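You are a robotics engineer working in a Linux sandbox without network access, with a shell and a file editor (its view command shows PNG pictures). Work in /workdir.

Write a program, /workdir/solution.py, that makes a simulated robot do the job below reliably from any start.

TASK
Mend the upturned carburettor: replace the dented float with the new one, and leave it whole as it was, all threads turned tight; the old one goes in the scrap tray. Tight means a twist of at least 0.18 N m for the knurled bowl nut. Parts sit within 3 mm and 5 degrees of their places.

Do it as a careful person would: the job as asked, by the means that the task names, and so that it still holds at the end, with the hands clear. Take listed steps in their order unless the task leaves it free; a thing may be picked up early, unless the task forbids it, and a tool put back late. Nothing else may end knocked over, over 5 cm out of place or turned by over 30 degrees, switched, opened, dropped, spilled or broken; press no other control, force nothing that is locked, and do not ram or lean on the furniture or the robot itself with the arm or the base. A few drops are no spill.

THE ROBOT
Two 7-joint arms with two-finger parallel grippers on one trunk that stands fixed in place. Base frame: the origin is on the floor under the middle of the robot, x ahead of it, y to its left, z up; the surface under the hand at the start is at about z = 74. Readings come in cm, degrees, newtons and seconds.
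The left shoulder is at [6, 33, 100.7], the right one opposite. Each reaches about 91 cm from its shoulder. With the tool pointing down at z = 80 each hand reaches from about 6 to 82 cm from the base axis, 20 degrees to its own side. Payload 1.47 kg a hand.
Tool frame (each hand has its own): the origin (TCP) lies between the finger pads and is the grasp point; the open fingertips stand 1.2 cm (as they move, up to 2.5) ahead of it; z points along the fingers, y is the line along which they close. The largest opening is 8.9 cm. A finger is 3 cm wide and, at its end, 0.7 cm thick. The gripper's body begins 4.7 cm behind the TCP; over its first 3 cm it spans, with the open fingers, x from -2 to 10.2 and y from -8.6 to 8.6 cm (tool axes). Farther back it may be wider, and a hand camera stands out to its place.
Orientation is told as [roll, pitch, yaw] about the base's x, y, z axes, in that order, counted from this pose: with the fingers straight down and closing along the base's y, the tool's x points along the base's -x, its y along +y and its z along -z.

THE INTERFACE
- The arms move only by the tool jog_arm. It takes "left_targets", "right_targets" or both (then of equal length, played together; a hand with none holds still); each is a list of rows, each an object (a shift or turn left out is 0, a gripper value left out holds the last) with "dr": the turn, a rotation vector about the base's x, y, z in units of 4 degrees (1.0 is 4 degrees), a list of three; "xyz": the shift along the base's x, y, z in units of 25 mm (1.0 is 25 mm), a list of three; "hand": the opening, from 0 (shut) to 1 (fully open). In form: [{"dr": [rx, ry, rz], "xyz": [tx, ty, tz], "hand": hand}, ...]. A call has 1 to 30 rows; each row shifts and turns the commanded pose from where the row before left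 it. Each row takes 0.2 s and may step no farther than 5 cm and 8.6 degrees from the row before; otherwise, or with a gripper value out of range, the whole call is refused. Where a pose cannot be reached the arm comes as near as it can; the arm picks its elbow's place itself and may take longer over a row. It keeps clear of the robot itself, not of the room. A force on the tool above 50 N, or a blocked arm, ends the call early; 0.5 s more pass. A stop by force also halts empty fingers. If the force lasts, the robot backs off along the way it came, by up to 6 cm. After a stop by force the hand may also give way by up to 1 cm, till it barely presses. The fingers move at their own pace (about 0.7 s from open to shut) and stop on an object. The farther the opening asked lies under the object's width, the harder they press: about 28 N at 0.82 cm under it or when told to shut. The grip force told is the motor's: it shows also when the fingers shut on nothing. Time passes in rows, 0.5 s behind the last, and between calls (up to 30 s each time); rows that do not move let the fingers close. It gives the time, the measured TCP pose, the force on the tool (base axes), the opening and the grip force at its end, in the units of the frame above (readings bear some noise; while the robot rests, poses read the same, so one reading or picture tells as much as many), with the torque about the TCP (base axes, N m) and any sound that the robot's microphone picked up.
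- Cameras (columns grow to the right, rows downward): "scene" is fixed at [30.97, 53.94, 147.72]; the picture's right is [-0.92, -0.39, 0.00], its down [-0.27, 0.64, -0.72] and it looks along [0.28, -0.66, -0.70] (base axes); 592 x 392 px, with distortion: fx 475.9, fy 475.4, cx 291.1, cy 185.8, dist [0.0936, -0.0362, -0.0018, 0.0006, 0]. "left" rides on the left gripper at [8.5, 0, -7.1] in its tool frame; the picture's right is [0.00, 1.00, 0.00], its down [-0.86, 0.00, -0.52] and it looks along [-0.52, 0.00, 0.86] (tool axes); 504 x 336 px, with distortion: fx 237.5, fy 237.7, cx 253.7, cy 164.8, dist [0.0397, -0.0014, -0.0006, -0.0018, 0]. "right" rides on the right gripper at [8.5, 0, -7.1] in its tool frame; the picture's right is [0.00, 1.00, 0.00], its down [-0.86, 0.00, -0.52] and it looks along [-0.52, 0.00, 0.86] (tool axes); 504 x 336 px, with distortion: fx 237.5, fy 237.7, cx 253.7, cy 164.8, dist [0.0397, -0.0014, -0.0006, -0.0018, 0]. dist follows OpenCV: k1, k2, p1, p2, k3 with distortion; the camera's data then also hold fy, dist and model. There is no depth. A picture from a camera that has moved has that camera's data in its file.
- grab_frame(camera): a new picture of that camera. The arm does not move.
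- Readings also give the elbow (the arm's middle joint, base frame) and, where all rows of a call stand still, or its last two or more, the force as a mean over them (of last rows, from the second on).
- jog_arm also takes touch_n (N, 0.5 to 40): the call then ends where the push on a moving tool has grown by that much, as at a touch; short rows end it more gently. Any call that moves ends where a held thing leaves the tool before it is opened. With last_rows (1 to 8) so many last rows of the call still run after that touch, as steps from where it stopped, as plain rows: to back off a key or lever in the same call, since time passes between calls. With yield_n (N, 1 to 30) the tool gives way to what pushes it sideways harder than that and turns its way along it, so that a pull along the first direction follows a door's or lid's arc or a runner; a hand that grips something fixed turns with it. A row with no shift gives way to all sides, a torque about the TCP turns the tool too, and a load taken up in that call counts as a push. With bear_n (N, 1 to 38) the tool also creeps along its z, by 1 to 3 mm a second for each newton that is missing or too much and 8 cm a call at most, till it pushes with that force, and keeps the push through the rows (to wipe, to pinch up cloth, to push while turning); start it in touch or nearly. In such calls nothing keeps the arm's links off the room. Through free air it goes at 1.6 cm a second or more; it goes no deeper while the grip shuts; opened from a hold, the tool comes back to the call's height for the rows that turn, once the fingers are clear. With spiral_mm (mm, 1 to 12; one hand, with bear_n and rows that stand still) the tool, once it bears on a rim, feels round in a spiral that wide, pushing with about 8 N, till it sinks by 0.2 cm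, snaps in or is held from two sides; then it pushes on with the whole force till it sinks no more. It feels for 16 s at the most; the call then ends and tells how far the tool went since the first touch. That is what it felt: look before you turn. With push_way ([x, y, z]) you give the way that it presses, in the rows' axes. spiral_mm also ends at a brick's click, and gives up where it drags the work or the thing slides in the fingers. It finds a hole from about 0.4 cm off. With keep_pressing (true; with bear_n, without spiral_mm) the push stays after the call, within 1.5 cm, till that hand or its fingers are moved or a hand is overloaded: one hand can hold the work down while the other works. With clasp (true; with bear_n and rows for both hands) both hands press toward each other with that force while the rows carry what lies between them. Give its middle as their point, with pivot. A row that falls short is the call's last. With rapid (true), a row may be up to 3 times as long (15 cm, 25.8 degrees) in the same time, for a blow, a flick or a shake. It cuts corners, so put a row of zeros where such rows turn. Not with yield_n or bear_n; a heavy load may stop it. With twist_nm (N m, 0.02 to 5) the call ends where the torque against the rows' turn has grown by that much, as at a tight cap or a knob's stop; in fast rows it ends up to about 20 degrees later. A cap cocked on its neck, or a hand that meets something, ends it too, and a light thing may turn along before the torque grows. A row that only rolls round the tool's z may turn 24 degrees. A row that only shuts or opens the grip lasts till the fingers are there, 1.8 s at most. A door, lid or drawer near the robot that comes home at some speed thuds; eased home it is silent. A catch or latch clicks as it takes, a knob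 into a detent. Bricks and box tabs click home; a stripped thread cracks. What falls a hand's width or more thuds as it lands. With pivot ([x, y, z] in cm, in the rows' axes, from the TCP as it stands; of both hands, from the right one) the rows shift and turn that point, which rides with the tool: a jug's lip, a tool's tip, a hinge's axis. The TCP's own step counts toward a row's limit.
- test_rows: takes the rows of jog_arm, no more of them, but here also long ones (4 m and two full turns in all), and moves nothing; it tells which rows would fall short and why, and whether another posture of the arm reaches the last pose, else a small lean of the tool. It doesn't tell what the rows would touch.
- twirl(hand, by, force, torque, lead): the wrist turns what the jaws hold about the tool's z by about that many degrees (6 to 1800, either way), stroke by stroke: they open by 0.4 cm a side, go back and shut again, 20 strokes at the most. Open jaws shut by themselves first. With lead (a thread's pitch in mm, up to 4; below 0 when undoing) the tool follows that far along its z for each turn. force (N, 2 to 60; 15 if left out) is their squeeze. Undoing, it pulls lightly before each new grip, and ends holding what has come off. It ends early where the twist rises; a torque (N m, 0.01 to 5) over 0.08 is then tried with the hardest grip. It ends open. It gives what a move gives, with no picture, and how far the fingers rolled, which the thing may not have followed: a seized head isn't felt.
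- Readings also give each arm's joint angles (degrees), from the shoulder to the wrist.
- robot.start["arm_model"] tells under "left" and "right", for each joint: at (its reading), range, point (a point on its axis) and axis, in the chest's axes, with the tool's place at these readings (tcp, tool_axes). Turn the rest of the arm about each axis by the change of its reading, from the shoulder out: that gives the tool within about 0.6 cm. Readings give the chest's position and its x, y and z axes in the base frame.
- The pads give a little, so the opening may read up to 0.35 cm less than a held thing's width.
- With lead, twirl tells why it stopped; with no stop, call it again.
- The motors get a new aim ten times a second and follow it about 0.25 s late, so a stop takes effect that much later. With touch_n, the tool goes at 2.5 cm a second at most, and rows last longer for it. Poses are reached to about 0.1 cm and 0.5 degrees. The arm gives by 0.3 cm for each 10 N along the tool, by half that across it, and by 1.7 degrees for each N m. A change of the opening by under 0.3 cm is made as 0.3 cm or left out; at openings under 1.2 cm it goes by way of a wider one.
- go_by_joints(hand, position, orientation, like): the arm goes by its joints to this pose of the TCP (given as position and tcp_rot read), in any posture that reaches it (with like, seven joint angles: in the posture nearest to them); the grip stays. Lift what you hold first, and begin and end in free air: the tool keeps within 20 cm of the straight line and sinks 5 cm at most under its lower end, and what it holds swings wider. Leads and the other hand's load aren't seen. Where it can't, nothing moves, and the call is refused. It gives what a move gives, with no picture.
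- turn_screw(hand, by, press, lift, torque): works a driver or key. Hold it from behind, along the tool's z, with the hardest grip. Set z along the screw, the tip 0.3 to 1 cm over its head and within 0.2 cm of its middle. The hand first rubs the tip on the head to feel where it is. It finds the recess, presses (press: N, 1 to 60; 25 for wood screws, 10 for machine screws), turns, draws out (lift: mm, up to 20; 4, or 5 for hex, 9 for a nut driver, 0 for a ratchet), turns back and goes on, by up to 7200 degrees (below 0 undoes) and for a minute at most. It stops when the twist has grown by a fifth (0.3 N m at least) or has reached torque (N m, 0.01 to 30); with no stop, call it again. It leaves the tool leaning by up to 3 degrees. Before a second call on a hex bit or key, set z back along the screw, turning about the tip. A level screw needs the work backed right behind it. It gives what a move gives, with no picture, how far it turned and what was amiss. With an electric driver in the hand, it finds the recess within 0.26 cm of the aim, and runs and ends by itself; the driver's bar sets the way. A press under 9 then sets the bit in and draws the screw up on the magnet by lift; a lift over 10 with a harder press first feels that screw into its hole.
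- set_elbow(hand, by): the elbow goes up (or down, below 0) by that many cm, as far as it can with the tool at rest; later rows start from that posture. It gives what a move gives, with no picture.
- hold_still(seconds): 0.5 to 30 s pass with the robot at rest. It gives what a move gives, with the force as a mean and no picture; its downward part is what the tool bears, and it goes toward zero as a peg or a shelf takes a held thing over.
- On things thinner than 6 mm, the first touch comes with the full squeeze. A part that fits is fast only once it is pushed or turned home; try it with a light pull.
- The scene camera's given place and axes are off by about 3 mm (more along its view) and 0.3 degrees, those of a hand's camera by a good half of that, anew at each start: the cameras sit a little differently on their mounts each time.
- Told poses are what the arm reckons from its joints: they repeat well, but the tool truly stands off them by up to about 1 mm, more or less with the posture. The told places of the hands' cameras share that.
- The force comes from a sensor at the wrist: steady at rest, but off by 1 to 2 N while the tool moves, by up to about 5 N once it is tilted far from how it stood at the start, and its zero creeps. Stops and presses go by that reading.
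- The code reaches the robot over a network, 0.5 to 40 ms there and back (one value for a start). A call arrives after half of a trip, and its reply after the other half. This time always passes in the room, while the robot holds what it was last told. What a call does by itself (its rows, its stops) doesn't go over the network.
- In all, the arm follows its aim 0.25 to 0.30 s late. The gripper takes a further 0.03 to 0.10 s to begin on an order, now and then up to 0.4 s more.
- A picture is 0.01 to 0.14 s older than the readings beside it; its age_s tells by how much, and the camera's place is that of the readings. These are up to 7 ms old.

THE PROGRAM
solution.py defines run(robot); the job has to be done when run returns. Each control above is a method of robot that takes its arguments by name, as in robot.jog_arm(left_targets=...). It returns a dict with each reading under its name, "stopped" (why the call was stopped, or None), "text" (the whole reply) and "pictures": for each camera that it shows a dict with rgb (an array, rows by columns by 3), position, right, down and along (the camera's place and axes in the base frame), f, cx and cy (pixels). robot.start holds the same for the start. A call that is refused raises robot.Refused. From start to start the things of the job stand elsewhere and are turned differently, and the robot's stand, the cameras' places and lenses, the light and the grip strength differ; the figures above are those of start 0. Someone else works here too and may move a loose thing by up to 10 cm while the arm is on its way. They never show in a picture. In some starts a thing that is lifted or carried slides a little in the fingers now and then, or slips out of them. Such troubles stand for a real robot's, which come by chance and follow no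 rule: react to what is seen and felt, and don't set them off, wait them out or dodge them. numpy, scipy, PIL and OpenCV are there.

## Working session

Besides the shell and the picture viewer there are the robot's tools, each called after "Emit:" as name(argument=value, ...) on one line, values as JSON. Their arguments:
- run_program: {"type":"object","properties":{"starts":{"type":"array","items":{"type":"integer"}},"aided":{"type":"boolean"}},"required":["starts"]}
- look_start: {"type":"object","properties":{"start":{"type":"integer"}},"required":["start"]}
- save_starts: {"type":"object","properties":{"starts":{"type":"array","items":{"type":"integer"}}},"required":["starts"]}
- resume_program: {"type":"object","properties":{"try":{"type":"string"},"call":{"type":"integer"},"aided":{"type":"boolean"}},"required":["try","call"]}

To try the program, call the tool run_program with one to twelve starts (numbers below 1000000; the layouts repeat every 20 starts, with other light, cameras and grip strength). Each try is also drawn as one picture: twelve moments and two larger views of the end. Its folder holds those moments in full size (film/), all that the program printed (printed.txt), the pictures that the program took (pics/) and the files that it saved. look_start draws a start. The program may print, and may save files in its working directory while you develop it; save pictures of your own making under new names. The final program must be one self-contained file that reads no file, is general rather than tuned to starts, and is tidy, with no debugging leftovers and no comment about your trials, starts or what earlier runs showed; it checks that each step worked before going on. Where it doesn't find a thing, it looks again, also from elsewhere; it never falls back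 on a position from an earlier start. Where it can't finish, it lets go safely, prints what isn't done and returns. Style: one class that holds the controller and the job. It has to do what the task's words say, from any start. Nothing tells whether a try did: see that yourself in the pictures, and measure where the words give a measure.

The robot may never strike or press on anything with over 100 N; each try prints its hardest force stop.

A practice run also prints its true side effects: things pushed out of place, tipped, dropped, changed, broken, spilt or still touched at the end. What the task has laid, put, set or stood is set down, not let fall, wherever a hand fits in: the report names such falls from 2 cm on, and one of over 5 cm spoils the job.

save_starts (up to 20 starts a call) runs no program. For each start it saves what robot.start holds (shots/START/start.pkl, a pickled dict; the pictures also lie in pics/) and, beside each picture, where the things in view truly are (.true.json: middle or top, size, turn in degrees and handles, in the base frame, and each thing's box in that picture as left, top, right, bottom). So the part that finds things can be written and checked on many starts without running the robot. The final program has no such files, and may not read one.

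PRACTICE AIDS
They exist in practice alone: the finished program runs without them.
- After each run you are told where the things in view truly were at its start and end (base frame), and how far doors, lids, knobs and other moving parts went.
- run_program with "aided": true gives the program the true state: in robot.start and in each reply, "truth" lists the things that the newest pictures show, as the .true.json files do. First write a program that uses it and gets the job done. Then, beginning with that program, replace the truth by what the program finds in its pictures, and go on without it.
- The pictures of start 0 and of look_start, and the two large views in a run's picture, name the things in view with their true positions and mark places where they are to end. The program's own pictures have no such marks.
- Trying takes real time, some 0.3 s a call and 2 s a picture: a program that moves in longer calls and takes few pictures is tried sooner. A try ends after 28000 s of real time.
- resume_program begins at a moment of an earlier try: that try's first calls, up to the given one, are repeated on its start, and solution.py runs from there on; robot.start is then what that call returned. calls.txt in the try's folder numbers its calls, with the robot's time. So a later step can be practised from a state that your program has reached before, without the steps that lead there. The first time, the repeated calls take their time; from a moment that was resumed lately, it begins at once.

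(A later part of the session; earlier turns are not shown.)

```bash
cd /workdir && ls && wc -l src/*.py && cat mk.sh ed.py lg.sh && cat src/a_head.py src/b_vision.py
```

```text
base.py
c1.py
e1.py
e2.py
ed.py
f1.py
f2.py
f3.py
f4.py
lg.sh
mk.sh
mont.py
off.py
pics
runs
shots
solution.py
src
start0
summ.py
summ2.py
t1.py
t2.py
t3.py
t4.py
v
   14 src/a_head.py
  412 src/b_vision.py
  627 src/c_job.py
   51 src/z_dev.py
 1104 total
#!/bin/bash
cd /workdir; cat src/a_head.py src/b_vision.py src/c_job.py > solution.py
[ "$1" = dev ] && cat src/z_dev.py >> solution.py
python -c "import solution" && wc -l solution.py
def ed(f,*pairs):
    f='/workdir/src/'+f;s=open(f).read()
    for a,b in zip(pairs[::2],pairs[1::2]):
        assert s.count(a)==1,(s.count(a),a)
        s=s.replace(a,b)
    open(f,'w').write(s)
#!/bin/bash
# compact log
sed -E 's/ +/ /g; s/\[ /[/g; s/ \]/]/g; s/stopped in row ([0-9]+) of [0-9]+:? ?/STOP\1 /; s/the force on the tool changed by as much.*/touch/; s/the torque grew by.*/twist/; s/, /,/g' /workdir/runs/$1/log.txt | grep -v 'settled\|PIC\|> find_part\|> look_round\|> first_f'
"""Replace the dented float of an upturned carburettor.

Things are found by fitting the outlines of their known shapes to the pictures.
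Lengths are in cm and angles in degrees; places are in the base frame unless named otherwise.
"""
from contextlib import suppress
from itertools import product
from types import SimpleNamespace

import cv2
import numpy as np
from scipy import ndimage
from scipy.spatial.transform import Rotation

# ---------------------------------------------------------------- the robot

UP = np.array([0.0, 0.0, 1.0])
SIDE = {"left": 1.0, "right": -1.0}
SHOULDER = {hand: np.array([6.0, 33.0 * side]) for hand, side in SIDE.items()}
REST = {hand: np.array([33.0, 40.0 * side, 106.0]) for hand, side in SIDE.items()}
REACH = 68.5  # from the shoulder, as seen from above, with the tool pointing down
PITCH_RANGE = (-27.0, 54.0)  # over which camera and wrist stay off the table
TOOL_DOWN = np.diag([-1.0, 1.0, -1.0])
FULL_OPENING = 8.9
CAMERA_PLACE = np.array([8.5, 0.0, -7.05])
CAMERA_AXES = np.array([[0.0, 1.0, 0.0], [-0.8572, 0.0, -0.5150], [-0.5150, 0.0, 0.8572]])
# Straight stretches of a fully open finger's outline as its own camera sees it (tool frame).
FINGER_EDGES = np.array([
    [[0.745, 4.411, 1.057], [-0.744, 4.394, 1.036]],
    [[-1.329, 4.401, 0.174], [-1.344, 4.405, -1.920]],
    [[1.359, 5.330, 0.022], [1.369, 5.324, 0.855]],
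    [[1.356, 5.422, -2.401], [1.353, 5.419, -0.971]],
    [[1.384, 5.177, 1.283], [1.384, 4.859, 1.280]],
])
# An aim is the tool's [x, y, z, roll, pitch, yaw]; its yaw counts on past a half turn.
LIFT, SPIN = np.eye(6)[[2, 5]]

# ---------------------------------------------------------------- the things

TABLE_TOP = 74.0
BOARD_TOP = TABLE_TOP + 1.8
POST_TOP = BOARD_TOP + 12.8
TRAVEL_HEIGHT = POST_TOP + 5.4
THREAD_PITCH = 0.125
STROKE = 240.0
MOST_STROKES = 18
LEAST_TWIST, WANTED_TWIST = 0.2, 0.28  # N m

DARK, GREEN, WOOD, BLUE, RED, BRASS, BROWN, GREY = range(8)
NUT, BOWL, OLD_FLOAT, NEW_FLOAT = "nut", "bowl", "dented float", "new float"
FIXTURES = BOARD, STAND, TRAY = "board", "carburettor", "scrap tray"


def turned(radius, height, lower_fillet, upper_fillet):
    """Surface points of a cylinder with rounded edges, about its middle."""
    bend = np.radians([0, 22.5, 45, 67.5, 90])
    around = np.radians(np.arange(0, 360, 10))
    return np.array([
        [ring * np.cos(angle), ring * np.sin(angle), level]
        for fillet, end in ((lower_fillet, -1), (upper_fillet, 1))
        for ring, level in zip(radius - fillet * (1 - np.cos(bend)),
                               end * (height / 2 - fillet * (1 - np.sin(bend))))
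        for angle in around])


def slab(length, width, height, corner):
    """Edge points of a box with rounded upright corners, about its middle."""
    return np.array([
        [x * (length / 2 - corner * (1 - np.cos(bend))),
         y * (width / 2 - corner * (1 - np.sin(bend))), z * height / 2]
        for x, y, z in product((-1, 1), repeat=3) for bend in np.radians([0, 45, 90])])


def round_part(colour, diameter, height, fillets, foot, squeeze):
    """A part that belongs on the post, with its underside `foot` above the board."""
    size = np.array([diameter, diameter, height])
    return SimpleNamespace(
        colour=colour, surround=[c for c in range(1, 8) if c != colour], size=size,
        seat=BOARD_TOP + foot + height / 2, cloud=turned(diameter / 2, height, *fillets),
        blocks=np.array([[-size / 2, size / 2]]), grip=diameter - squeeze)


def fixture(colour, size, corner, foot, blocks):
    """A flat box standing at the height `foot`. Of its solid blocks, the first can bear a part."""
    return SimpleNamespace(
        colour=colour, surround=[c for c in (GREEN, WOOD) if c != colour], size=np.array(size),
        seat=foot + size[2] / 2, cloud=slab(*size, corner), blocks=np.array(blocks))


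SHAPES = {
    NUT: round_part(BRASS, 2.5, 1.4, (0.2, 0.2), foot=11.8, squeeze=1.0),
    BOWL: round_part(GREY, 5.4, 3.6, (0.05, 0.6), foot=8.2, squeeze=0.6),
    OLD_FLOAT: round_part(BROWN, 4.2, 2.2, (0.4, 0.4), foot=8.6, squeeze=0.65),
    NEW_FLOAT: round_part(BRASS, 4.2, 2.2, (0.4, 0.4), foot=8.6, squeeze=0.55),
    BOARD: fixture(WOOD, (48.0, 20.0, 1.8), 0.1, TABLE_TOP, [[(-24, -10, -0.9), (24, 10, 0.9)]]),
    STAND: fixture(BLUE, (12.5, 10.5, 1.5), 0.2, BOARD_TOP, [
        [(-6.3, -5.3, -0.8), (6.3, 5.3, 0.75)],
        [(-5.0, -2.3, 2.0), (5.0, 2.3, 6.5)],
        [(-0.5, -4.4, 4.0), (0.5, 4.4, 7.0)],
        [(-2.6, -2.6, 0.0), (2.6, 2.6, 12.5)]]),
    TRAY: fixture(RED, (11.4, 11.4, 2.6), 1.0, BOARD_TOP, [
        [(-5.8, -5.8, -1.3), (5.8, 5.8, -0.9)],
        [(-5.8, -5.8, -1.3), (-5.3, 5.8, 1.3)], [(5.3, -5.8, -1.3), (5.8, 5.8, 1.3)],
        [(-5.8, -5.8, -1.3), (5.8, -5.3, 1.3)], [(-5.8, 5.3, -1.3), (5.8, 5.8, 1.3)]]),
}

# The table is mapped in square cells, and searched from above the lookouts.
CELL = 0.5
GRID = np.moveaxis(np.mgrid[10:100:CELL, -75:75:CELL], 0, 2)
LOOKOUTS = np.array([[45.0, -8.0], [48.0, -38.0], [62.0, -12.0], [55.0, 12.0], [45.0, 38.0]])

# Freedoms of a fit, each a shift followed by a turn.
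ANY_WAY = np.eye(6)
SHIFT = ANY_WAY[:3]
SLIDE = ANY_WAY[:2]
SLIDE_AND_SPIN = ANY_WAY[[0, 1, 5]]
RISE = ANY_WAY[2:3]

# ---------------------------------------------------------------- geometry


def unit(vectors):
    return vectors / np.maximum(np.linalg.norm(vectors, axis=-1, keepdims=True), 1e-9)


def apart(a, b):
    """Distance between two places as seen from above."""
    return np.linalg.norm(np.asarray(a)[..., :2] - np.asarray(b)[..., :2], axis=-1)


def at_height(places, height):
    return np.stack(np.broadcast_arrays(places[..., 0], places[..., 1], height), axis=-1)


def turn(vector):
    return Rotation.from_rotvec(vector, degrees=True).as_matrix()


def turn_vector(matrix):
    return Rotation.from_matrix(matrix).as_rotvec(degrees=True)


def lean_of(axis):
    """The turn about a level axis that takes straight up to `axis`."""
    hinge = np.cross(UP, axis) + [1e-7, 0.0, 0.0]
    return unit(hinge) * np.degrees(np.arctan2(np.linalg.norm(hinge), axis[2]))


def pose_of(place, axes=np.eye(3)):
    return SimpleNamespace(place=np.array(place, float), axes=axes)


def from_frame(pose, points):
    return np.asarray(points) @ pose.axes.T + pose.place


def into_frame(pose, points):
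    return (np.asarray(points) - pose.place) @ pose.axes


def tilt_of(pose):
    return np.linalg.norm(lean_of(pose.axes[:, 2]))


def tool_pose(aim):
    return pose_of(aim[:3], Rotation.from_euler("xyz", aim[3:], degrees=True).as_matrix() @ TOOL_DOWN)


def aim_at(place, yaw, pitch=0.0, point=(0.0, 0.0, 0.0)):
    """The aim that brings a point of the tool frame to a place."""
    aim = np.array([*place, 0.0, pitch, yaw])
    aim[:3] -= tool_pose(aim).axes @ point
    return aim


def backed_off(aim, distance):
    return np.r_[from_frame(tool_pose(aim), [0.0, 0.0, -distance]), aim[3:]]


def raised(aim):
    return aim + LIFT * max(TRAVEL_HEIGHT - aim[2], 0.0)


def rows_between(start, goal, count):
    poses = [tool_pose(aim) for aim in np.linspace(start, goal, count + 1)]
    return [{"xyz": ((b.place - a.place) / 2.5).tolist(), "dr": (turn_vector(b.axes @ a.axes.T) / 4).tolist()}
            for a, b in zip(poses, poses[1:])]


def fingertip(opening):
    """How far the fingertips stand ahead of the TCP at this opening."""
    return np.sqrt(5.7 ** 2 - (opening / 2 - 0.83) ** 2) - 3.1


def hand_spheres(opening):
    """Spheres (x, y, z in the tool frame, and radius) that stand for fingers, body and wrist."""
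    tip, half = fingertip(opening), opening / 2
    return np.array([
        *product((-1.4, 0, 1.4), (-half - 0.8, -half, half, half + 0.8), (tip, tip - 1.5, tip - 3), [0.1]),
        *product((-0.8, 0.8), (-half - 1.2, half + 1.2), [tip - 5.0], [1.0]),
        *product((-2, 2, 6, 10.2), (-8.6, -4.3, 0, 4.3, 8.6), (-4.7, -7.7), [0.7]),
        *product([0], [0], (-12, -16, -20), [5.5]),
        *product([0], [0], (-25, -30), [9.0])])


# ---------------------------------------------------------------- pictures


def project(view, points):
    seen = (np.asarray(points) - view.origin) @ view.axes.T
    return seen[..., :2] / np.maximum(seen[..., 2:], 0.5) * view.focal + view.middle


def onto_level(view, pixels, height):
    """Where the rays through these pixels meet a level plane."""
    flat = (pixels - view.middle) / view.focal
    rays = np.column_stack([flat, np.ones(len(flat))]) @ view.axes
    return view.origin + rays * (height - view.origin[2]) / np.minimum(rays[:, 2:], -0.05)


def sample(image, pixels, order=1):
    return ndimage.map_coordinates(image, [pixels[..., 1], pixels[..., 0]], order=order)


def log_colours(rgb):
    """Redness, blueness and brightness of each pixel, on log scales."""
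    logs = np.log(cv2.GaussianBlur(rgb, (0, 0), 0.8) + 4.0)
    return np.dstack([logs[..., 0] - logs[..., 1], logs[..., 2] - logs[..., 1], logs.max(2)])


def table_colour(rgb):
    """The table's log colour: the greenest of the picture's widespread colours."""
    pixels = log_colours(rgb).reshape(-1, 3)
    pixels = pixels[(pixels[:, 2] > np.log(55)) & (pixels[:, 2] < np.log(235))]
    bins = np.arange(-0.7, 0.21, 0.02)
    counts = np.histogram2d(pixels[:, 0], pixels[:, 1], [bins, bins])[0]
    counts = ndimage.gaussian_filter(counts, 1.2)
    peaks = np.argwhere((counts == ndimage.maximum_filter(counts, 5)) & (counts > 0.2 * counts.max()))
    peak = bins[min(peaks, key=lambda cell: 2 * cell[0] + cell[1])] + 0.01
    return np.median(pixels[apart(pixels, peak) < 0.06], axis=0)


def label_colours(rgb, table):
    """Name each pixel's colour, judged against the table's so that a cast does no harm."""
    red, blue, light = np.moveaxis(log_colours(rgb) - table, 2, 0)
    return np.select([
        (red > 0.55) & (blue > -0.12 - 0.25 * (red - 0.55)),
        (red > 0.42 - 0.25 * blue) & (blue < -0.05),
        (blue < -0.27) & (red > 0.1),
        light < -0.95,
        (blue > 0.2) & (red < blue - 0.2),
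        (red < 0.115) & (blue < 0.2),
        (red > 0.25) & (blue < 0.6 * (red - 0.27)),
    ], [RED, BROWN, BRASS, DARK, BLUE, GREEN, WOOD], GREY).astype(np.uint8)


def mask_fingers(view, tool, opening):
    """Mark what the fingers and their links cover in their own camera's picture as unseen."""
    covered = np.zeros_like(view.labels)
    tip, half = fingertip(opening), opening / 2
    pad = list(product((-1.4, 1.4), (half - 0.05, half + 0.95), (tip, tip - 5.0)))
    link = list(product((-1.4, 1.8), (half + 0.3, half + 1.7), (tip - 3.9, tip - 5.0)))
    link += list(product((-1.4, 1.8), (half + 0.3, half / 2 + 4.0), (tip - 6.5,)))
    for corners, side in product((pad, link), (-1, 1)):
        pixels = project(view, from_frame(tool, np.array(corners) * [1, side, 1]))
        cv2.fillConvexPoly(covered, cv2.convexHull(pixels.round().astype(np.int32)), 1)
    view.labels[ndimage.binary_dilation(covered, iterations=2)] = DARK


def robust_step(slopes, gaps, tolerance):
    """The change that best closes the gaps, heeding those beyond the tolerance ever less."""
    step = np.zeros(slopes.shape[1])
    for width in (3 * tolerance, 2 * tolerance, tolerance, tolerance):
        weights = 1 / (1 + ((gaps - slopes @ step) / width) ** 2) ** 2
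        weighted = slopes.T * weights
        step = np.linalg.solve(weighted @ slopes + np.eye(len(step)), weighted @ gaps)
    return step


def mount_error(view):
    """How far a hand camera sits off its told place, from the outline of its open fingers.

    Returns the offset in the tool frame and the share of the outline that agrees with it.
    """
    along = np.linspace(0, 1, 10)[:, None]
    edges = [(a, b, side) for side in (1, -1) for a, b in FINGER_EDGES * [1, side, 1]]
    points = np.vstack([a + (b - a) * along for a, b, _ in edges])
    ahead = points + np.repeat([(b - a) * side * 0.01 for a, b, side in edges], len(along), axis=0)
    camera = SimpleNamespace(origin=CAMERA_PLACE, axes=CAMERA_AXES, focal=view.focal, middle=view.middle)
    for reach in (14, 8, 4, 4):
        pixels = project(camera, points)
        normals = unit(project(camera, ahead) - pixels) @ [[0, 1], [-1, 0]]
        offsets = np.arange(-reach, reach + 0.1, 0.25)
        profiles = sample(view.rgb.max(2), pixels[:, None] + normals[:, None] * offsets[:, None])
        rise = ndimage.gaussian_filter1d(profiles, 4, axis=1, order=1, mode="nearest")
        if reach > 4:
            rise /= profiles + 10
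        gaps = offsets[rise.argmax(1)]
        slopes = [((project(camera, points - 0.01 * way) - pixels) * normals).sum(1) / 0.01
                  for way in np.eye(3)]
        slopes = np.column_stack(slopes + [np.full(len(gaps), 0.3)])
        step = robust_step(slopes, gaps, reach / 5)
        camera.origin = camera.origin + step[:3]
    return camera.origin - CAMERA_PLACE, np.mean(abs(gaps - slopes @ step) < 0.6)


def outline(view, shape, pose, count=72):
    """Points (in the shape's frame) spread round its outline in a view, with outward normals."""
    pixels = project(view, from_frame(pose, shape.cloud))
    first = cv2.convexHull(pixels.astype(np.float32), returnPoints=False)[:, 0]
    second = np.roll(first, -1)
    edges = pixels[second] - pixels[first]
    lengths = np.linalg.norm(edges, axis=1) + 1e-9
    ends = np.cumsum(lengths)
    marks = (np.arange(count) + 0.5) / count * ends[-1]
    edge = np.searchsorted(ends, marks)
    back = ((ends[edge] - marks) / lengths[edge])[:, None]
    points = shape.cloud[first[edge]] * back + shape.cloud[second[edge]] * (1 - back)
    return points, unit(edges[edge]) @ [[0, -1], [1, 0]]


def edge_gaps(view, shape, pixels, normals, reach):
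    """How far out along each normal the shape's colour ends, or NaN where it does not."""
    offsets = np.arange(-reach - 4, reach + 4.1, 0.5)
    lines = pixels[:, None] + normals[:, None] * offsets[:, None]
    labels = sample(view.labels, lines, order=0)
    inside = ndimage.uniform_filter1d((labels == shape.colour) * 1.0, 5, axis=1)[:, 4:-12]
    outside = ndimage.uniform_filter1d(np.isin(labels, shape.surround) * 1.0, 5, axis=1)[:, 14:-2]
    colours = np.dstack([sample(view.rgb[..., channel], lines) for channel in range(3)])
    own = unit(unit(colours[labels == shape.colour]).sum(0))
    change = ndimage.gaussian_filter1d(colours, SIG, axis=1, order=1)
    change = np.linalg.norm(change - KEEP * change @ np.outer(own, own), axis=2)  # gleams count little
    gate = inside * outside
    merit = np.minimum(gate, 0.6) * change[:, 8:-8] / (1 + (offsets[8:-8] / reach) ** 2)
    rows, best = np.arange(len(pixels)), merit.argmax(1)
    before, peak, after = (change[rows, best + k] for k in (7, 8, 9))
    fine = np.clip(0.25 * (after - before) / np.maximum(2 * peak - before - after, 1e-3), -0.5, 0.5)
    return np.where(gate[rows, best] > 0.3, offsets[best + 8] + fine, np.nan)


def fit_outline(views, shape, start, freedoms, reach):
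    """Move a pose within its freedoms till the shape's outline lies on its edges in all views.

    `reach` is how far off (cm) the start may be. Each picture may shift a little, so that the
    cameras' errors average out. The result carries `match`, the share of the visible outline that
    lies on an edge in at least two views (if there are two), and `support`, the sum over all views.
    """
    pose = pose_of(start.place, start.axes)
    pose.match = pose.support = 0.0
    freedoms = freedoms / np.repeat([1.0, shape.size[0] / 2], 3)
    for narrowing in (1.0, 1.0, 0.6, 0.4, 0.25, 0.15, 0.0, 0.0):
        slopes, gaps, spans, visible = [], [], [], []
        for view, own in zip(views, np.eye(len(views))):
            points, normals = outline(view, shape, pose)
            points = from_frame(pose, points)
            pixels = project(view, points)
            scale = view.focal[0] / np.linalg.norm(pose.place - view.origin)
            spans.append(int(np.clip(reach * narrowing * scale, 4, 40)))
            gaps.append(edge_gaps(view, shape, pixels, normals, spans[-1]))
            visible.append(np.isfinite(gaps[-1]) | (sample(view.labels, pixels + 3 * normals, order=0) != DARK))
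            motions = freedoms[:, None, :3] + np.cross(freedoms[:, None, 3:], points - pose.place)
            slope = ((project(view, points + 0.01 * motions) - pixels) * normals).sum(2).T / 0.01
            slopes.append(np.hstack([slope, 0.5 * np.kron(own, normals)]))
        slopes, gaps = np.array(slopes), np.array(gaps)
        found = np.isfinite(gaps)
        if found.sum() < 8:
            return pose
        step = robust_step(slopes[found], gaps[found], np.mean(spans) / 3.5)
        motion = step[:len(freedoms)] @ freedoms
        pose.place = pose.place + motion[:3]
        pose.axes = turn(np.degrees(motion[3:])) @ pose.axes
    hits = np.nansum(np.exp(-((gaps - slopes @ step) / 1.2) ** 2), axis=1)
    pose.match = np.sort(hits / np.maximum(np.sum(visible, axis=1), 24))[-2:][0]
    pose.support = hits.sum() / gaps.shape[1]
    return pose


def patches(view, shape, height):
    """Poses, at this height, of the patches in a view whose colour and size suit the shape."""
    mask = ndimage.binary_opening(ndimage.binary_closing(view.labels == shape.colour, iterations=2))
    found = []
    for contour in cv2.findContours(mask.astype(np.uint8), cv2.RETR_EXTERNAL, cv2.CHAIN_APPROX_NONE)[0]:
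        if len(contour) < 16:
            continue
        rim = onto_level(view, contour[:, 0], height)[:, :2]
        middle, sides, angle = cv2.minAreaRect(rim.astype(np.float32))
        in_range = 15 < middle[0] < 100 and abs(middle[1]) < 75
        if in_range and min(sides) > 0.3 * shape.size[1] and 0.5 < max(sides) / shape.size[0] < 2.2:
            angle += 90 * (sides[1] > sides[0])
            found.append(pose_of([*middle, height], turn(angle * UP)))
    return found


def bare_table(views):
    """The cells of the table that one of these views shows bare."""
    cells = at_height(GRID, TABLE_TOP)
    return np.any([sample(ndimage.minimum_filter(view.labels == GREEN, 3), project(view, cells), order=0)
                   for view in views], axis=0)


def depth_inside(cells):
    """How deep (cm) each cell lies inside the marked region."""
    return ndimage.distance_transform_edt(cells, CELL)


def likely_places(views, shape, cells, allowed):
    """Of these cells, the few where the views show a blob of the shape's colour and size."""
    labels = np.array([sample(view.labels, project(view, cells), order=0) for view in views])
    share = np.sum(labels == shape.colour, axis=0) / np.maximum(np.sum(labels != DARK, axis=0), 1.5)
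    blur = shape.size[1] / CELL / 4
    blobs = (ndimage.gaussian_filter(share, blur) - 1.2 * ndimage.gaussian_filter(share, 2.5 * blur)) * allowed
    peaks = (blobs == ndimage.maximum_filter(blobs, 9)) & (blobs > 0.08)
    return cells[peaks][np.argsort(-blobs[peaks])[:4]]


def hole_contrast(views, pose, end):
    """How clearly the views show a small hole at this height on a part's axis."""
    spots = from_frame(pose, [(0, 0, end), *product((-0.8, 0.8), (-0.8, 0.8), [end])])
    contrasts = [0.0]
    for view in views:
        if np.sign(end) * unit(view.origin - spots[0]) @ pose.axes[:, 2] > 0.25:
            middle, *ring = sample(view.rgb.max(2), project(view, spots))
            contrasts.append(1 - (middle + 4) / (min(ring) + 4))
    return max(contrasts)
```

```bash
cd /workdir && sed -n 1,420p src/c_job.py
```

```text
# ---------------------------------------------------------------- the controller and the job


class CarburettorRepair:
    """Works with one hand at a time while the other rests. A failed check raises RuntimeError."""

    def __init__(self, robot):
        self.robot = robot
        self.readings = dict(robot.start)
        self.hand = "left"
        self.aim = self.measured()
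        self.held = None  # the part being carried: its name, and its pose in the tool frame
        self.things = {}  # the last known pose of everything else
        self.table_colours, self.mount_errors = {}, {}
        self.views = []
        self.bare = np.zeros(GRID.shape[:2], bool)
        self.clutter = np.zeros(GRID.shape[:2])

    # ------------------------------------------------------------ the job

    def mend(self):
        steps = [
            ("find the things", self.survey),
            ("take the nut off", self.set_aside, NUT),
            ("take the bowl off", self.set_aside, BOWL),
            ("put the dented float in the scrap tray", self.scrap_old_float),
            ("fit the new float", self.fit, NEW_FLOAT),
            ("fit the bowl", self.fit, BOWL),
            ("screw the nut on tight", self.screw_nut_on),
            ("see that the dented float is still in the tray", self.keep_scrapped),
        ]
        while steps and self.attempt(*steps[0]):
            steps.pop(0)
        self.attempt("take the hands away", self.rest)
        print("Not done: " + "; ".join(step[0] for step in steps) if steps else "The carburettor is mended.")

    def attempt(self, label, step, *arguments):
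        """Do a step, letting go and starting it afresh whenever it fails. Tell whether it worked."""
        for _ in range(8):
            try:
                step(*arguments)
                return True
            except (RuntimeError, self.robot.Refused) as trouble:
                print(f"Trying to {label}: {trouble}")
                self.let_go()
        return False

    def survey(self):
        if not self.views:
            self.take_in([self.view_of(*shot) for shot in self.robot.start["pictures"].items()])
        self.use("right")
        self.rest()
        for name in FIXTURES:
            if name not in self.things:
                self.locate(name)
        self.things.update({name: self.seat_of(name) for name in (NUT, BOWL, OLD_FLOAT)})
        new_float = self.find_part(NEW_FLOAT)
        if new_float:
            self.things[NEW_FLOAT] = new_float
        else:
            self.locate(NEW_FLOAT)

    def set_aside(self, name):
        self.locate(name)
        self.pick_up(name)
        self.park()

    def scrap_old_float(self):
        self.fetch(OLD_FLOAT, TRAY)
        self.set_down([self.things[TRAY].place])
        if not self.is_scrapped():
            raise RuntimeError("the dented float does not lie in the tray")

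    def is_scrapped(self):
        self.locate(OLD_FLOAT)
        return np.all(abs(into_frame(self.things[TRAY], self.things[OLD_FLOAT].place)) < [3.8, 3.8, 0.7])

    def keep_scrapped(self):
        if not self.is_scrapped():
            self.scrap_old_float()

    def fit(self, name):
        """Slide a float or the bowl down the post to its seat."""
        self.fetch(name, STAND)
        home = self.lower_onto_post(self.aim[5])
        for _ in range(3):
            if self.aim[2] < home[2] + 0.3:
                break
            self.feel_for_hole()
            self.lower_till_touch(home[2] - 0.4)
        if self.aim[2] > home[2] + 0.9:
            raise RuntimeError(f"the {name} does not go down the post")
        self.release()
        self.check_seated(name)

    def screw_nut_on(self):
        self.fetch(NUT, STAND)
        home = self.lower_onto_post(self.easy_yaw(self.things[STAND].place) + STROKE / 2)
        first = home + LIFT * (self.aim[2] - home[2])
        self.start_thread(first)
        seated = self.post_grasp(NUT, self.seat_of(NUT))
        gap = np.clip(first[2] - home[2], 0.5, 0.8)
        for _ in range(MOST_STROKES):
            gap = max(gap - THREAD_PITCH * STROKE / 360, 0.05)
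            self.regrip_nut(seated + LIFT * gap + SPIN * STROKE / 2)
            if not self.turn_nut(-STROKE, spin_pace=20 if gap > 0.3 else 10, twist_nm=0.12):
                self.grip(SHAPES[NUT].size[0] + 1.1)
                self.check_seated(NUT)
                if self.tighten_nut(seated) >= LEAST_TWIST:
                    return self.check_seated(NUT)
        raise RuntimeError("the nut does not come tight")

    # ------------------------------------------------------------ the post and the nut

    def seat_of(self, name):
        return pose_of(at_height(self.things[STAND].place, SHAPES[name].seat))

    def is_on_post(self, pose):
        return apart(pose.place, self.things[STAND].place) < 1.2 and pose.place[2] > POST_TOP - 4.5

    def post_grasp(self, name, pose):
        place = at_height(self.things[STAND].place, pose.place[2])
        return aim_at(place, self.easy_yaw(place), point=self.grasp_point(name))

    def lower_onto_post(self, yaw):
        """Lower the held part along the post till it touches. Return the aim that would seat it."""
        shape = SHAPES[self.held.name]
        home = aim_at(self.seat_of(self.held.name).place, yaw, point=self.held.place)
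        entry = home + LIFT * (POST_TOP + shape.size[2] / 2 - shape.seat)
        self.travel(entry + LIFT * 1.6)
        self.move(entry + LIFT * 0.7, pace=0.3, touch_n=3)
        self.lower_till_touch(home[2] - 0.4)
        return home

    def feel_for_hole(self):
        self.jog([{}] * 3, bear_n=5, spiral_mm=4)
        self.aim = self.measured()

    def check_seated(self, name):
        """Feel with the fingertips that a part's top stands as high as it does when seated."""
        opening = 1.9
        top = self.seat_of(name).place + UP * SHAPES[name].size[2] / 2
        touch = aim_at(top, self.aim[5], point=UP * fingertip(opening))
        self.move(touch + LIFT * 1.5, pace=1.0)
        self.grip(opening)
        self.aim = self.measured()
        self.lower_till_touch(touch[2] - 0.6)
        gap = self.aim[2] - touch[2]
        self.move(touch + LIFT * 1.5, pace=1.0)
        if abs(gap) > 0.28:
            raise RuntimeError(f"the {name} stands {gap:.1f} cm off its seat")
        self.things[name] = self.seat_of(name)

    def regrip_nut(self, aim):
        self.grip(SHAPES[NUT].size[0] + 1.1)
        self.go(aim)
        self.close_on(NUT)

    def turn_nut(self, angle, **options):
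        """Turn the gripped nut, following its thread. Tell whether it turned all the way."""
        return self.move(self.aim + (SPIN + LIFT * THREAD_PITCH / 360) * angle, **options)

    def nut_comes_away(self):
        """Pull lightly at the gripped nut."""
        return self.move(self.aim + LIFT * 0.9, pace=0.11, touch_n=3)

    def unscrew_nut(self, grasp):
        for stroke in range(MOST_STROKES):
            height = min(grasp[2] + stroke * THREAD_PITCH * STROKE / 360,
                         self.post_grasp(NUT, self.seat_of(NUT))[2] + 0.7)
            self.regrip_nut(aim_at(at_height(grasp, height), grasp[5] - STROKE / 2))
            self.turn_nut(STROKE)
            if self.nut_comes_away():
                return
        raise RuntimeError("the nut does not come off")

    def start_thread(self, first):
        """Turn the nut, which rests on the post at the aim `first`, till its thread holds it."""
        for attempt in range(3):
            if attempt:
                self.go(first + LIFT * 0.7)
                self.lower_till_touch(first[2] - 0.6)
                self.feel_for_hole()
            self.move(self.aim - SPIN * STROKE, spin_pace=12, bear_n=3, twist_nm=0.12)
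            if not self.nut_comes_away():
                self.forget_held()
                return
        raise RuntimeError("the nut's thread does not take")

    def tighten_nut(self, seated):
        """Tighten the seated nut in small steps and let go. Return the greatest twist reached."""
        self.grip(SHAPES[NUT].size[0] + 1.1)
        self.go(self.aim + SPIN * (seated[5] + 40 - self.aim[5]))
        self.go(seated + SPIN * 40, pace=0.4)
        zero, greatest = self.reading("moment")[2], 0.0
        self.close_on(NUT)
        for _ in range(30):
            self.move(self.aim - SPIN * 3)
            twist = self.reading("moment")[2] - zero
            greatest = max(greatest, twist)
            fingers_slip = greatest > LEAST_TWIST + 0.02 and twist < greatest - 0.04
            if twist >= WANTED_TWIST or fingers_slip:
                break
        self.grip(SHAPES[NUT].size[0] + 1.1)
        return greatest

    # ------------------------------------------------------------ picking up and setting down

    def fetch(self, name, destination):
        """Bring a part over a fixture, held upright and centred.

        A part that lies askew, or beyond the hand that reaches the fixture, goes by way of the table.
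        """
        for _ in range(5):
            self.locate(name, self.things[destination].place)
            self.pick_up(name)
            square = self.held.axes[2, 2] < -0.999 and abs(self.aim[4]) < 2 and abs(self.held.place[0]) < 0.25
            if square and self.best_hand(self.things[destination].place) == self.hand:
                self.locate(destination)
                return self.check_hold()
            self.park()
        raise RuntimeError(f"the {name} could not be taken squarely")

    def pick_up(self, name):
        """Take the part that has just been located, and lift it clear."""
        shape, pose = SHAPES[name], self.things[name]
        opening = shape.size[0] + 1.6
        if self.is_on_post(pose):
            grasp = self.post_grasp(name, pose)
        else:
            grasp = self.first_feasible(self.grasps(name), name, opening)
        self.travel(backed_off(grasp, shape.size[2] + 1.5), opening)
        again = fit_outline([self.look(self.hand)], shape, pose, SLIDE, 1.0)
        if again.match < 0.2 or apart(again.place, pose.place) > 0.6:
            raise RuntimeError(f"the {name} is no longer where it was seen")
        if not self.move(grasp, pace=0.4, touch_n=5):
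            raise RuntimeError(f"the fingers met something on the way to the {name}")
        tool = tool_pose(self.measured())
        if name == NUT and self.is_on_post(pose):
            self.unscrew_nut(grasp)
        else:
            self.close_on(name)
        self.held = SimpleNamespace(
            name=name, place=into_frame(tool, pose.place) * [1, 0, 1], axes=tool.axes.T @ pose.axes)
        del self.things[name]
        self.lift_clear()

    @staticmethod
    def grasp_point(name, shift=0.0):
        """Where a part's middle is held (tool frame): the fingertips end just short of its foot."""
        width, _, height = SHAPES[name].size
        return np.array([shift, 0.0, fingertip(width) + 0.3 - height / 2])

    def grasps(self, name):
        """Aims that take a part across a level diameter, those best for standing it upright first."""
        pose = self.things[name]
        easy, lean, tilt = self.easy_yaw(pose.place), lean_of(pose.axes[:, 2]), tilt_of(pose)
        if 5 < tilt < 175:
            across = np.degrees(np.arctan2(-lean[0], lean[1]))
            sides = [(across + 180 * half_turns, tilt * (-1) ** half_turns) for half_turns in range(-4, 5)]
        else:
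            sides = [(easy + spin, tilt) for spin in range(-135, 136, 15)]
        options = []
        for (yaw, tilt), pitch, shift in product(sides, np.linspace(*PITCH_RANGE, 10), (0, -0.4, 0.4, -0.7, 0.7)):
            left_over = abs(pitch - tilt - np.clip(pitch - tilt, *PITCH_RANGE))
            cost = (3 * max(left_over - 15, 0) + abs(pitch) + 1.2 * abs(pitch - tilt)
                    + 40 * abs(shift) + 0.02 * abs(yaw - self.aim[5]))
            if abs(yaw - easy) < 160:
                options.append((cost, aim_at(pose.place, yaw, pitch, self.grasp_point(name, shift))))
        return [aim for _, aim in sorted(options, key=lambda option: option[0])]

    def close_on(self, name):
        self.grip(SHAPES[name].grip)
        if not self.spans(name):
            raise RuntimeError(f"the fingers did not close on the {name}")

    def spans(self, name):
        return abs(self.reading("width") - SHAPES[name].size[0]) < 0.38

    def lift_clear(self):
        height = min(SHAPES[self.held.name].size[2] + 2.0, TRAVEL_HEIGHT - self.aim[2])
        if height > 0.5 and not self.move(self.aim + LIFT * height, pace=0.4, touch_n=7):
            raise RuntimeError(f"the {self.forget_held()} is caught")

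    def check_hold(self):
        """See in the latest pictures that the held part is still upright, and how far it has slid."""
        expected = self.held_pose()
        seen = fit_outline(self.views, SHAPES[self.held.name], expected, RISE, 1.0)
        slid = expected.place[2] - seen.place[2]
        if seen.match < 0.2 or abs(slid) > 0.6:
            raise RuntimeError(f"the {self.held.name} has shifted in the fingers")
        if abs(slid) > 0.2:
            self.held.place[2] += slid

    def held_pose(self):
        tool = tool_pose(self.measured())
        return pose_of(from_frame(tool, self.held.place), tool.axes @ self.held.axes)

    def forget_held(self):
        """Note that the part is no longer carried, and where it was last. Return its name."""
        name = self.held.name
        self.things[name], self.held = self.held_pose(), None
        return name

    def release(self):
        self.grip(SHAPES[self.forget_held()].size[0] + 1.1)

    def park(self):
        """Set the held part on bare table near the carburettor, where both hands reach it."""
        free = (depth_inside(self.bare) > 5) & (GRID[..., 0] > 28)
        for shoulder in SHOULDER.values():
            free &= apart(GRID, shoulder) < REACH - 5
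        for name in self.things.keys() - FIXTURES:
            free &= apart(GRID, self.things[name].place) > 10
        cost = apart(GRID, self.things[STAND].place) + 10 * (depth_inside(bare_table(self.views)) < 4)
        self.set_down(GRID[free][np.argsort(cost[free])[:600:40]])

    def set_down(self, spots):
        """Stand the held part on the first of these spots that the hand fits, and draw back."""
        held, shape = self.held, SHAPES[self.held.name]
        pitch = np.clip(np.degrees(np.arctan2(held.axes[0, 2], -held.axes[2, 2])), *PITCH_RANGE)
        points = np.vstack([from_frame(held, shape.cloud), hand_spheres(shape.size[0])[:, :3]])
        depth = -np.min((points - held.place) @ tool_pose(aim_at(UP, 0.0, pitch)).axes[2])
        aims = []
        for spot in spots:
            place = at_height(spot, self.floor_under(spot) + depth + 0.3)
            yaws = sorted(self.easy_yaw(spot) + np.arange(-120, 121, 20), key=lambda yaw: abs(yaw - self.aim[5]))
            aims += [aim_at(place, yaw, pitch, held.place) for yaw in yaws]
        near = self.first_feasible(aims, held.name, shape.size[0] + 1.1)
        self.travel(near + LIFT * 4.0)
        if not self.move(near + LIFT * 1.2, pace=0.5, touch_n=4):
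            raise RuntimeError(f"something lies where the {held.name} was to go")
        if not self.lower_till_touch(near[2] - 1.5):
            raise RuntimeError(f"nothing bears the {held.name}")
        self.release()
        self.go(backed_off(self.aim, shape.size[2] + 1.0), pace=1.5)

    def let_go(self):
        """Leave the hand empty and in free air, setting down what it carries."""
        failures = (RuntimeError, self.robot.Refused)
        self.jog_and_read([{}] * 8)
        self.aim = self.measured()
        for _ in range(2):
            if self.held:
                with suppress(*failures):
                    self.lift_clear()
                    self.look_round(LOOKOUTS[0])
                    self.park()
        if self.held:
            with suppress(*failures):
                self.lower_till_touch(TABLE_TOP)
                self.release()
        with suppress(*failures):
            self.grip(self.reading("width") + 1.0)
            self.go(raised(self.aim), pace=1.5)

    # ------------------------------------------------------------ room for the hand

    def floor_under(self, places):
        """The height of what would bear a part at these places."""
        floor = np.full(places.shape[:-1], TABLE_TOP)
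        for name in self.things.keys() & FIXTURES:
            pose, corner = self.things[name], SHAPES[name].blocks[0, 1]
            inside = np.all(abs(into_frame(pose, at_height(places, 0.0))[..., :2]) < corner[:2], axis=-1)
            floor = np.maximum(floor, inside * (pose.place[2] + corner[2]))
        return floor

    def clutter_at(self, places):
        """How deep these places lie in large things of unknown shape; below 0 outside them."""
        cells = (np.atleast_2d(places)[:, :2] - GRID[0, 0]) / CELL
        return ndimage.map_coordinates(self.clutter, cells.T, order=1, mode="nearest")

    def has_room(self, aim, spheres, name):
        """Whether the hand touches nothing but the named part. Clutter counts as a steep bank."""
        points, radii = from_frame(tool_pose(aim), spheres[:, :3]), spheres[:, 3]
        heights = points[:, 2] - TABLE_TOP
        gaps = [heights, 0.53 * heights - 0.85 * self.clutter_at(points)]
        for other in self.things.keys() - {name}:
            local = into_frame(self.things[other], points)
            for low, high in SHAPES[other].blocks:
                beyond = np.maximum(low - local, local - high) - [0.25, 0.25, 0.0]
                gaps.append(np.linalg.norm(np.maximum(beyond, 0.0), axis=1))
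        return np.all(np.min(gaps, axis=0) > radii)

    def first_feasible(self, aims, name, opening):
        """The first aim that the arm reaches with room for the hand, open or shut, all the way in."""
        spheres = np.vstack([hand_spheres(SHAPES[name].size[0])]
                            + [hand_spheres(opening) - [0, 0, back, 0] for back in (0, 2, 4)])
        out_of_reach = []
        for aim in aims:
            if any(np.allclose(aim, other, atol=2) for other in out_of_reach):
                continue
            if self.has_room(aim, spheres, name) and self.has_room(aim + LIFT * 4, spheres, name):
                rows = rows_between(self.aim, raised(aim), 6) + rows_between(raised(aim), aim, 2)
                if "fall short" not in self.robot.test_rows(**{f"{self.hand}_targets": rows})["text"]:
                    return aim
                out_of_reach.append(aim)
        raise RuntimeError(f"there is no room or reach to handle the {name}")

    # ------------------------------------------------------------ finding things

    def locate(self, name, *next_places):
        """Find a thing and measure it from straight above, with the hand that is to work on it."""
        tried = []
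        for place in self.guesses(name):
            visits = sum(apart(place, other) < 3 for other in tried)
            tried.append(place)
            for _ in range(3 if visits < 3 else 0):
                self.look_round(place, *next_places, spin=(0, 50, -50)[visits])
                pose = self.find_fixture(name) if name in FIXTURES else self.find_part(name)
                if not pose:
                    break
                self.things[name] = pose
                if apart(pose.place, place) < 1.5:
                    return
                place = pose.place
        raise RuntimeError(f"the {name} is nowhere to be seen")

    def guesses(self, name):
        """Places where a thing may be. When they run out, look for more from somewhere else."""
```

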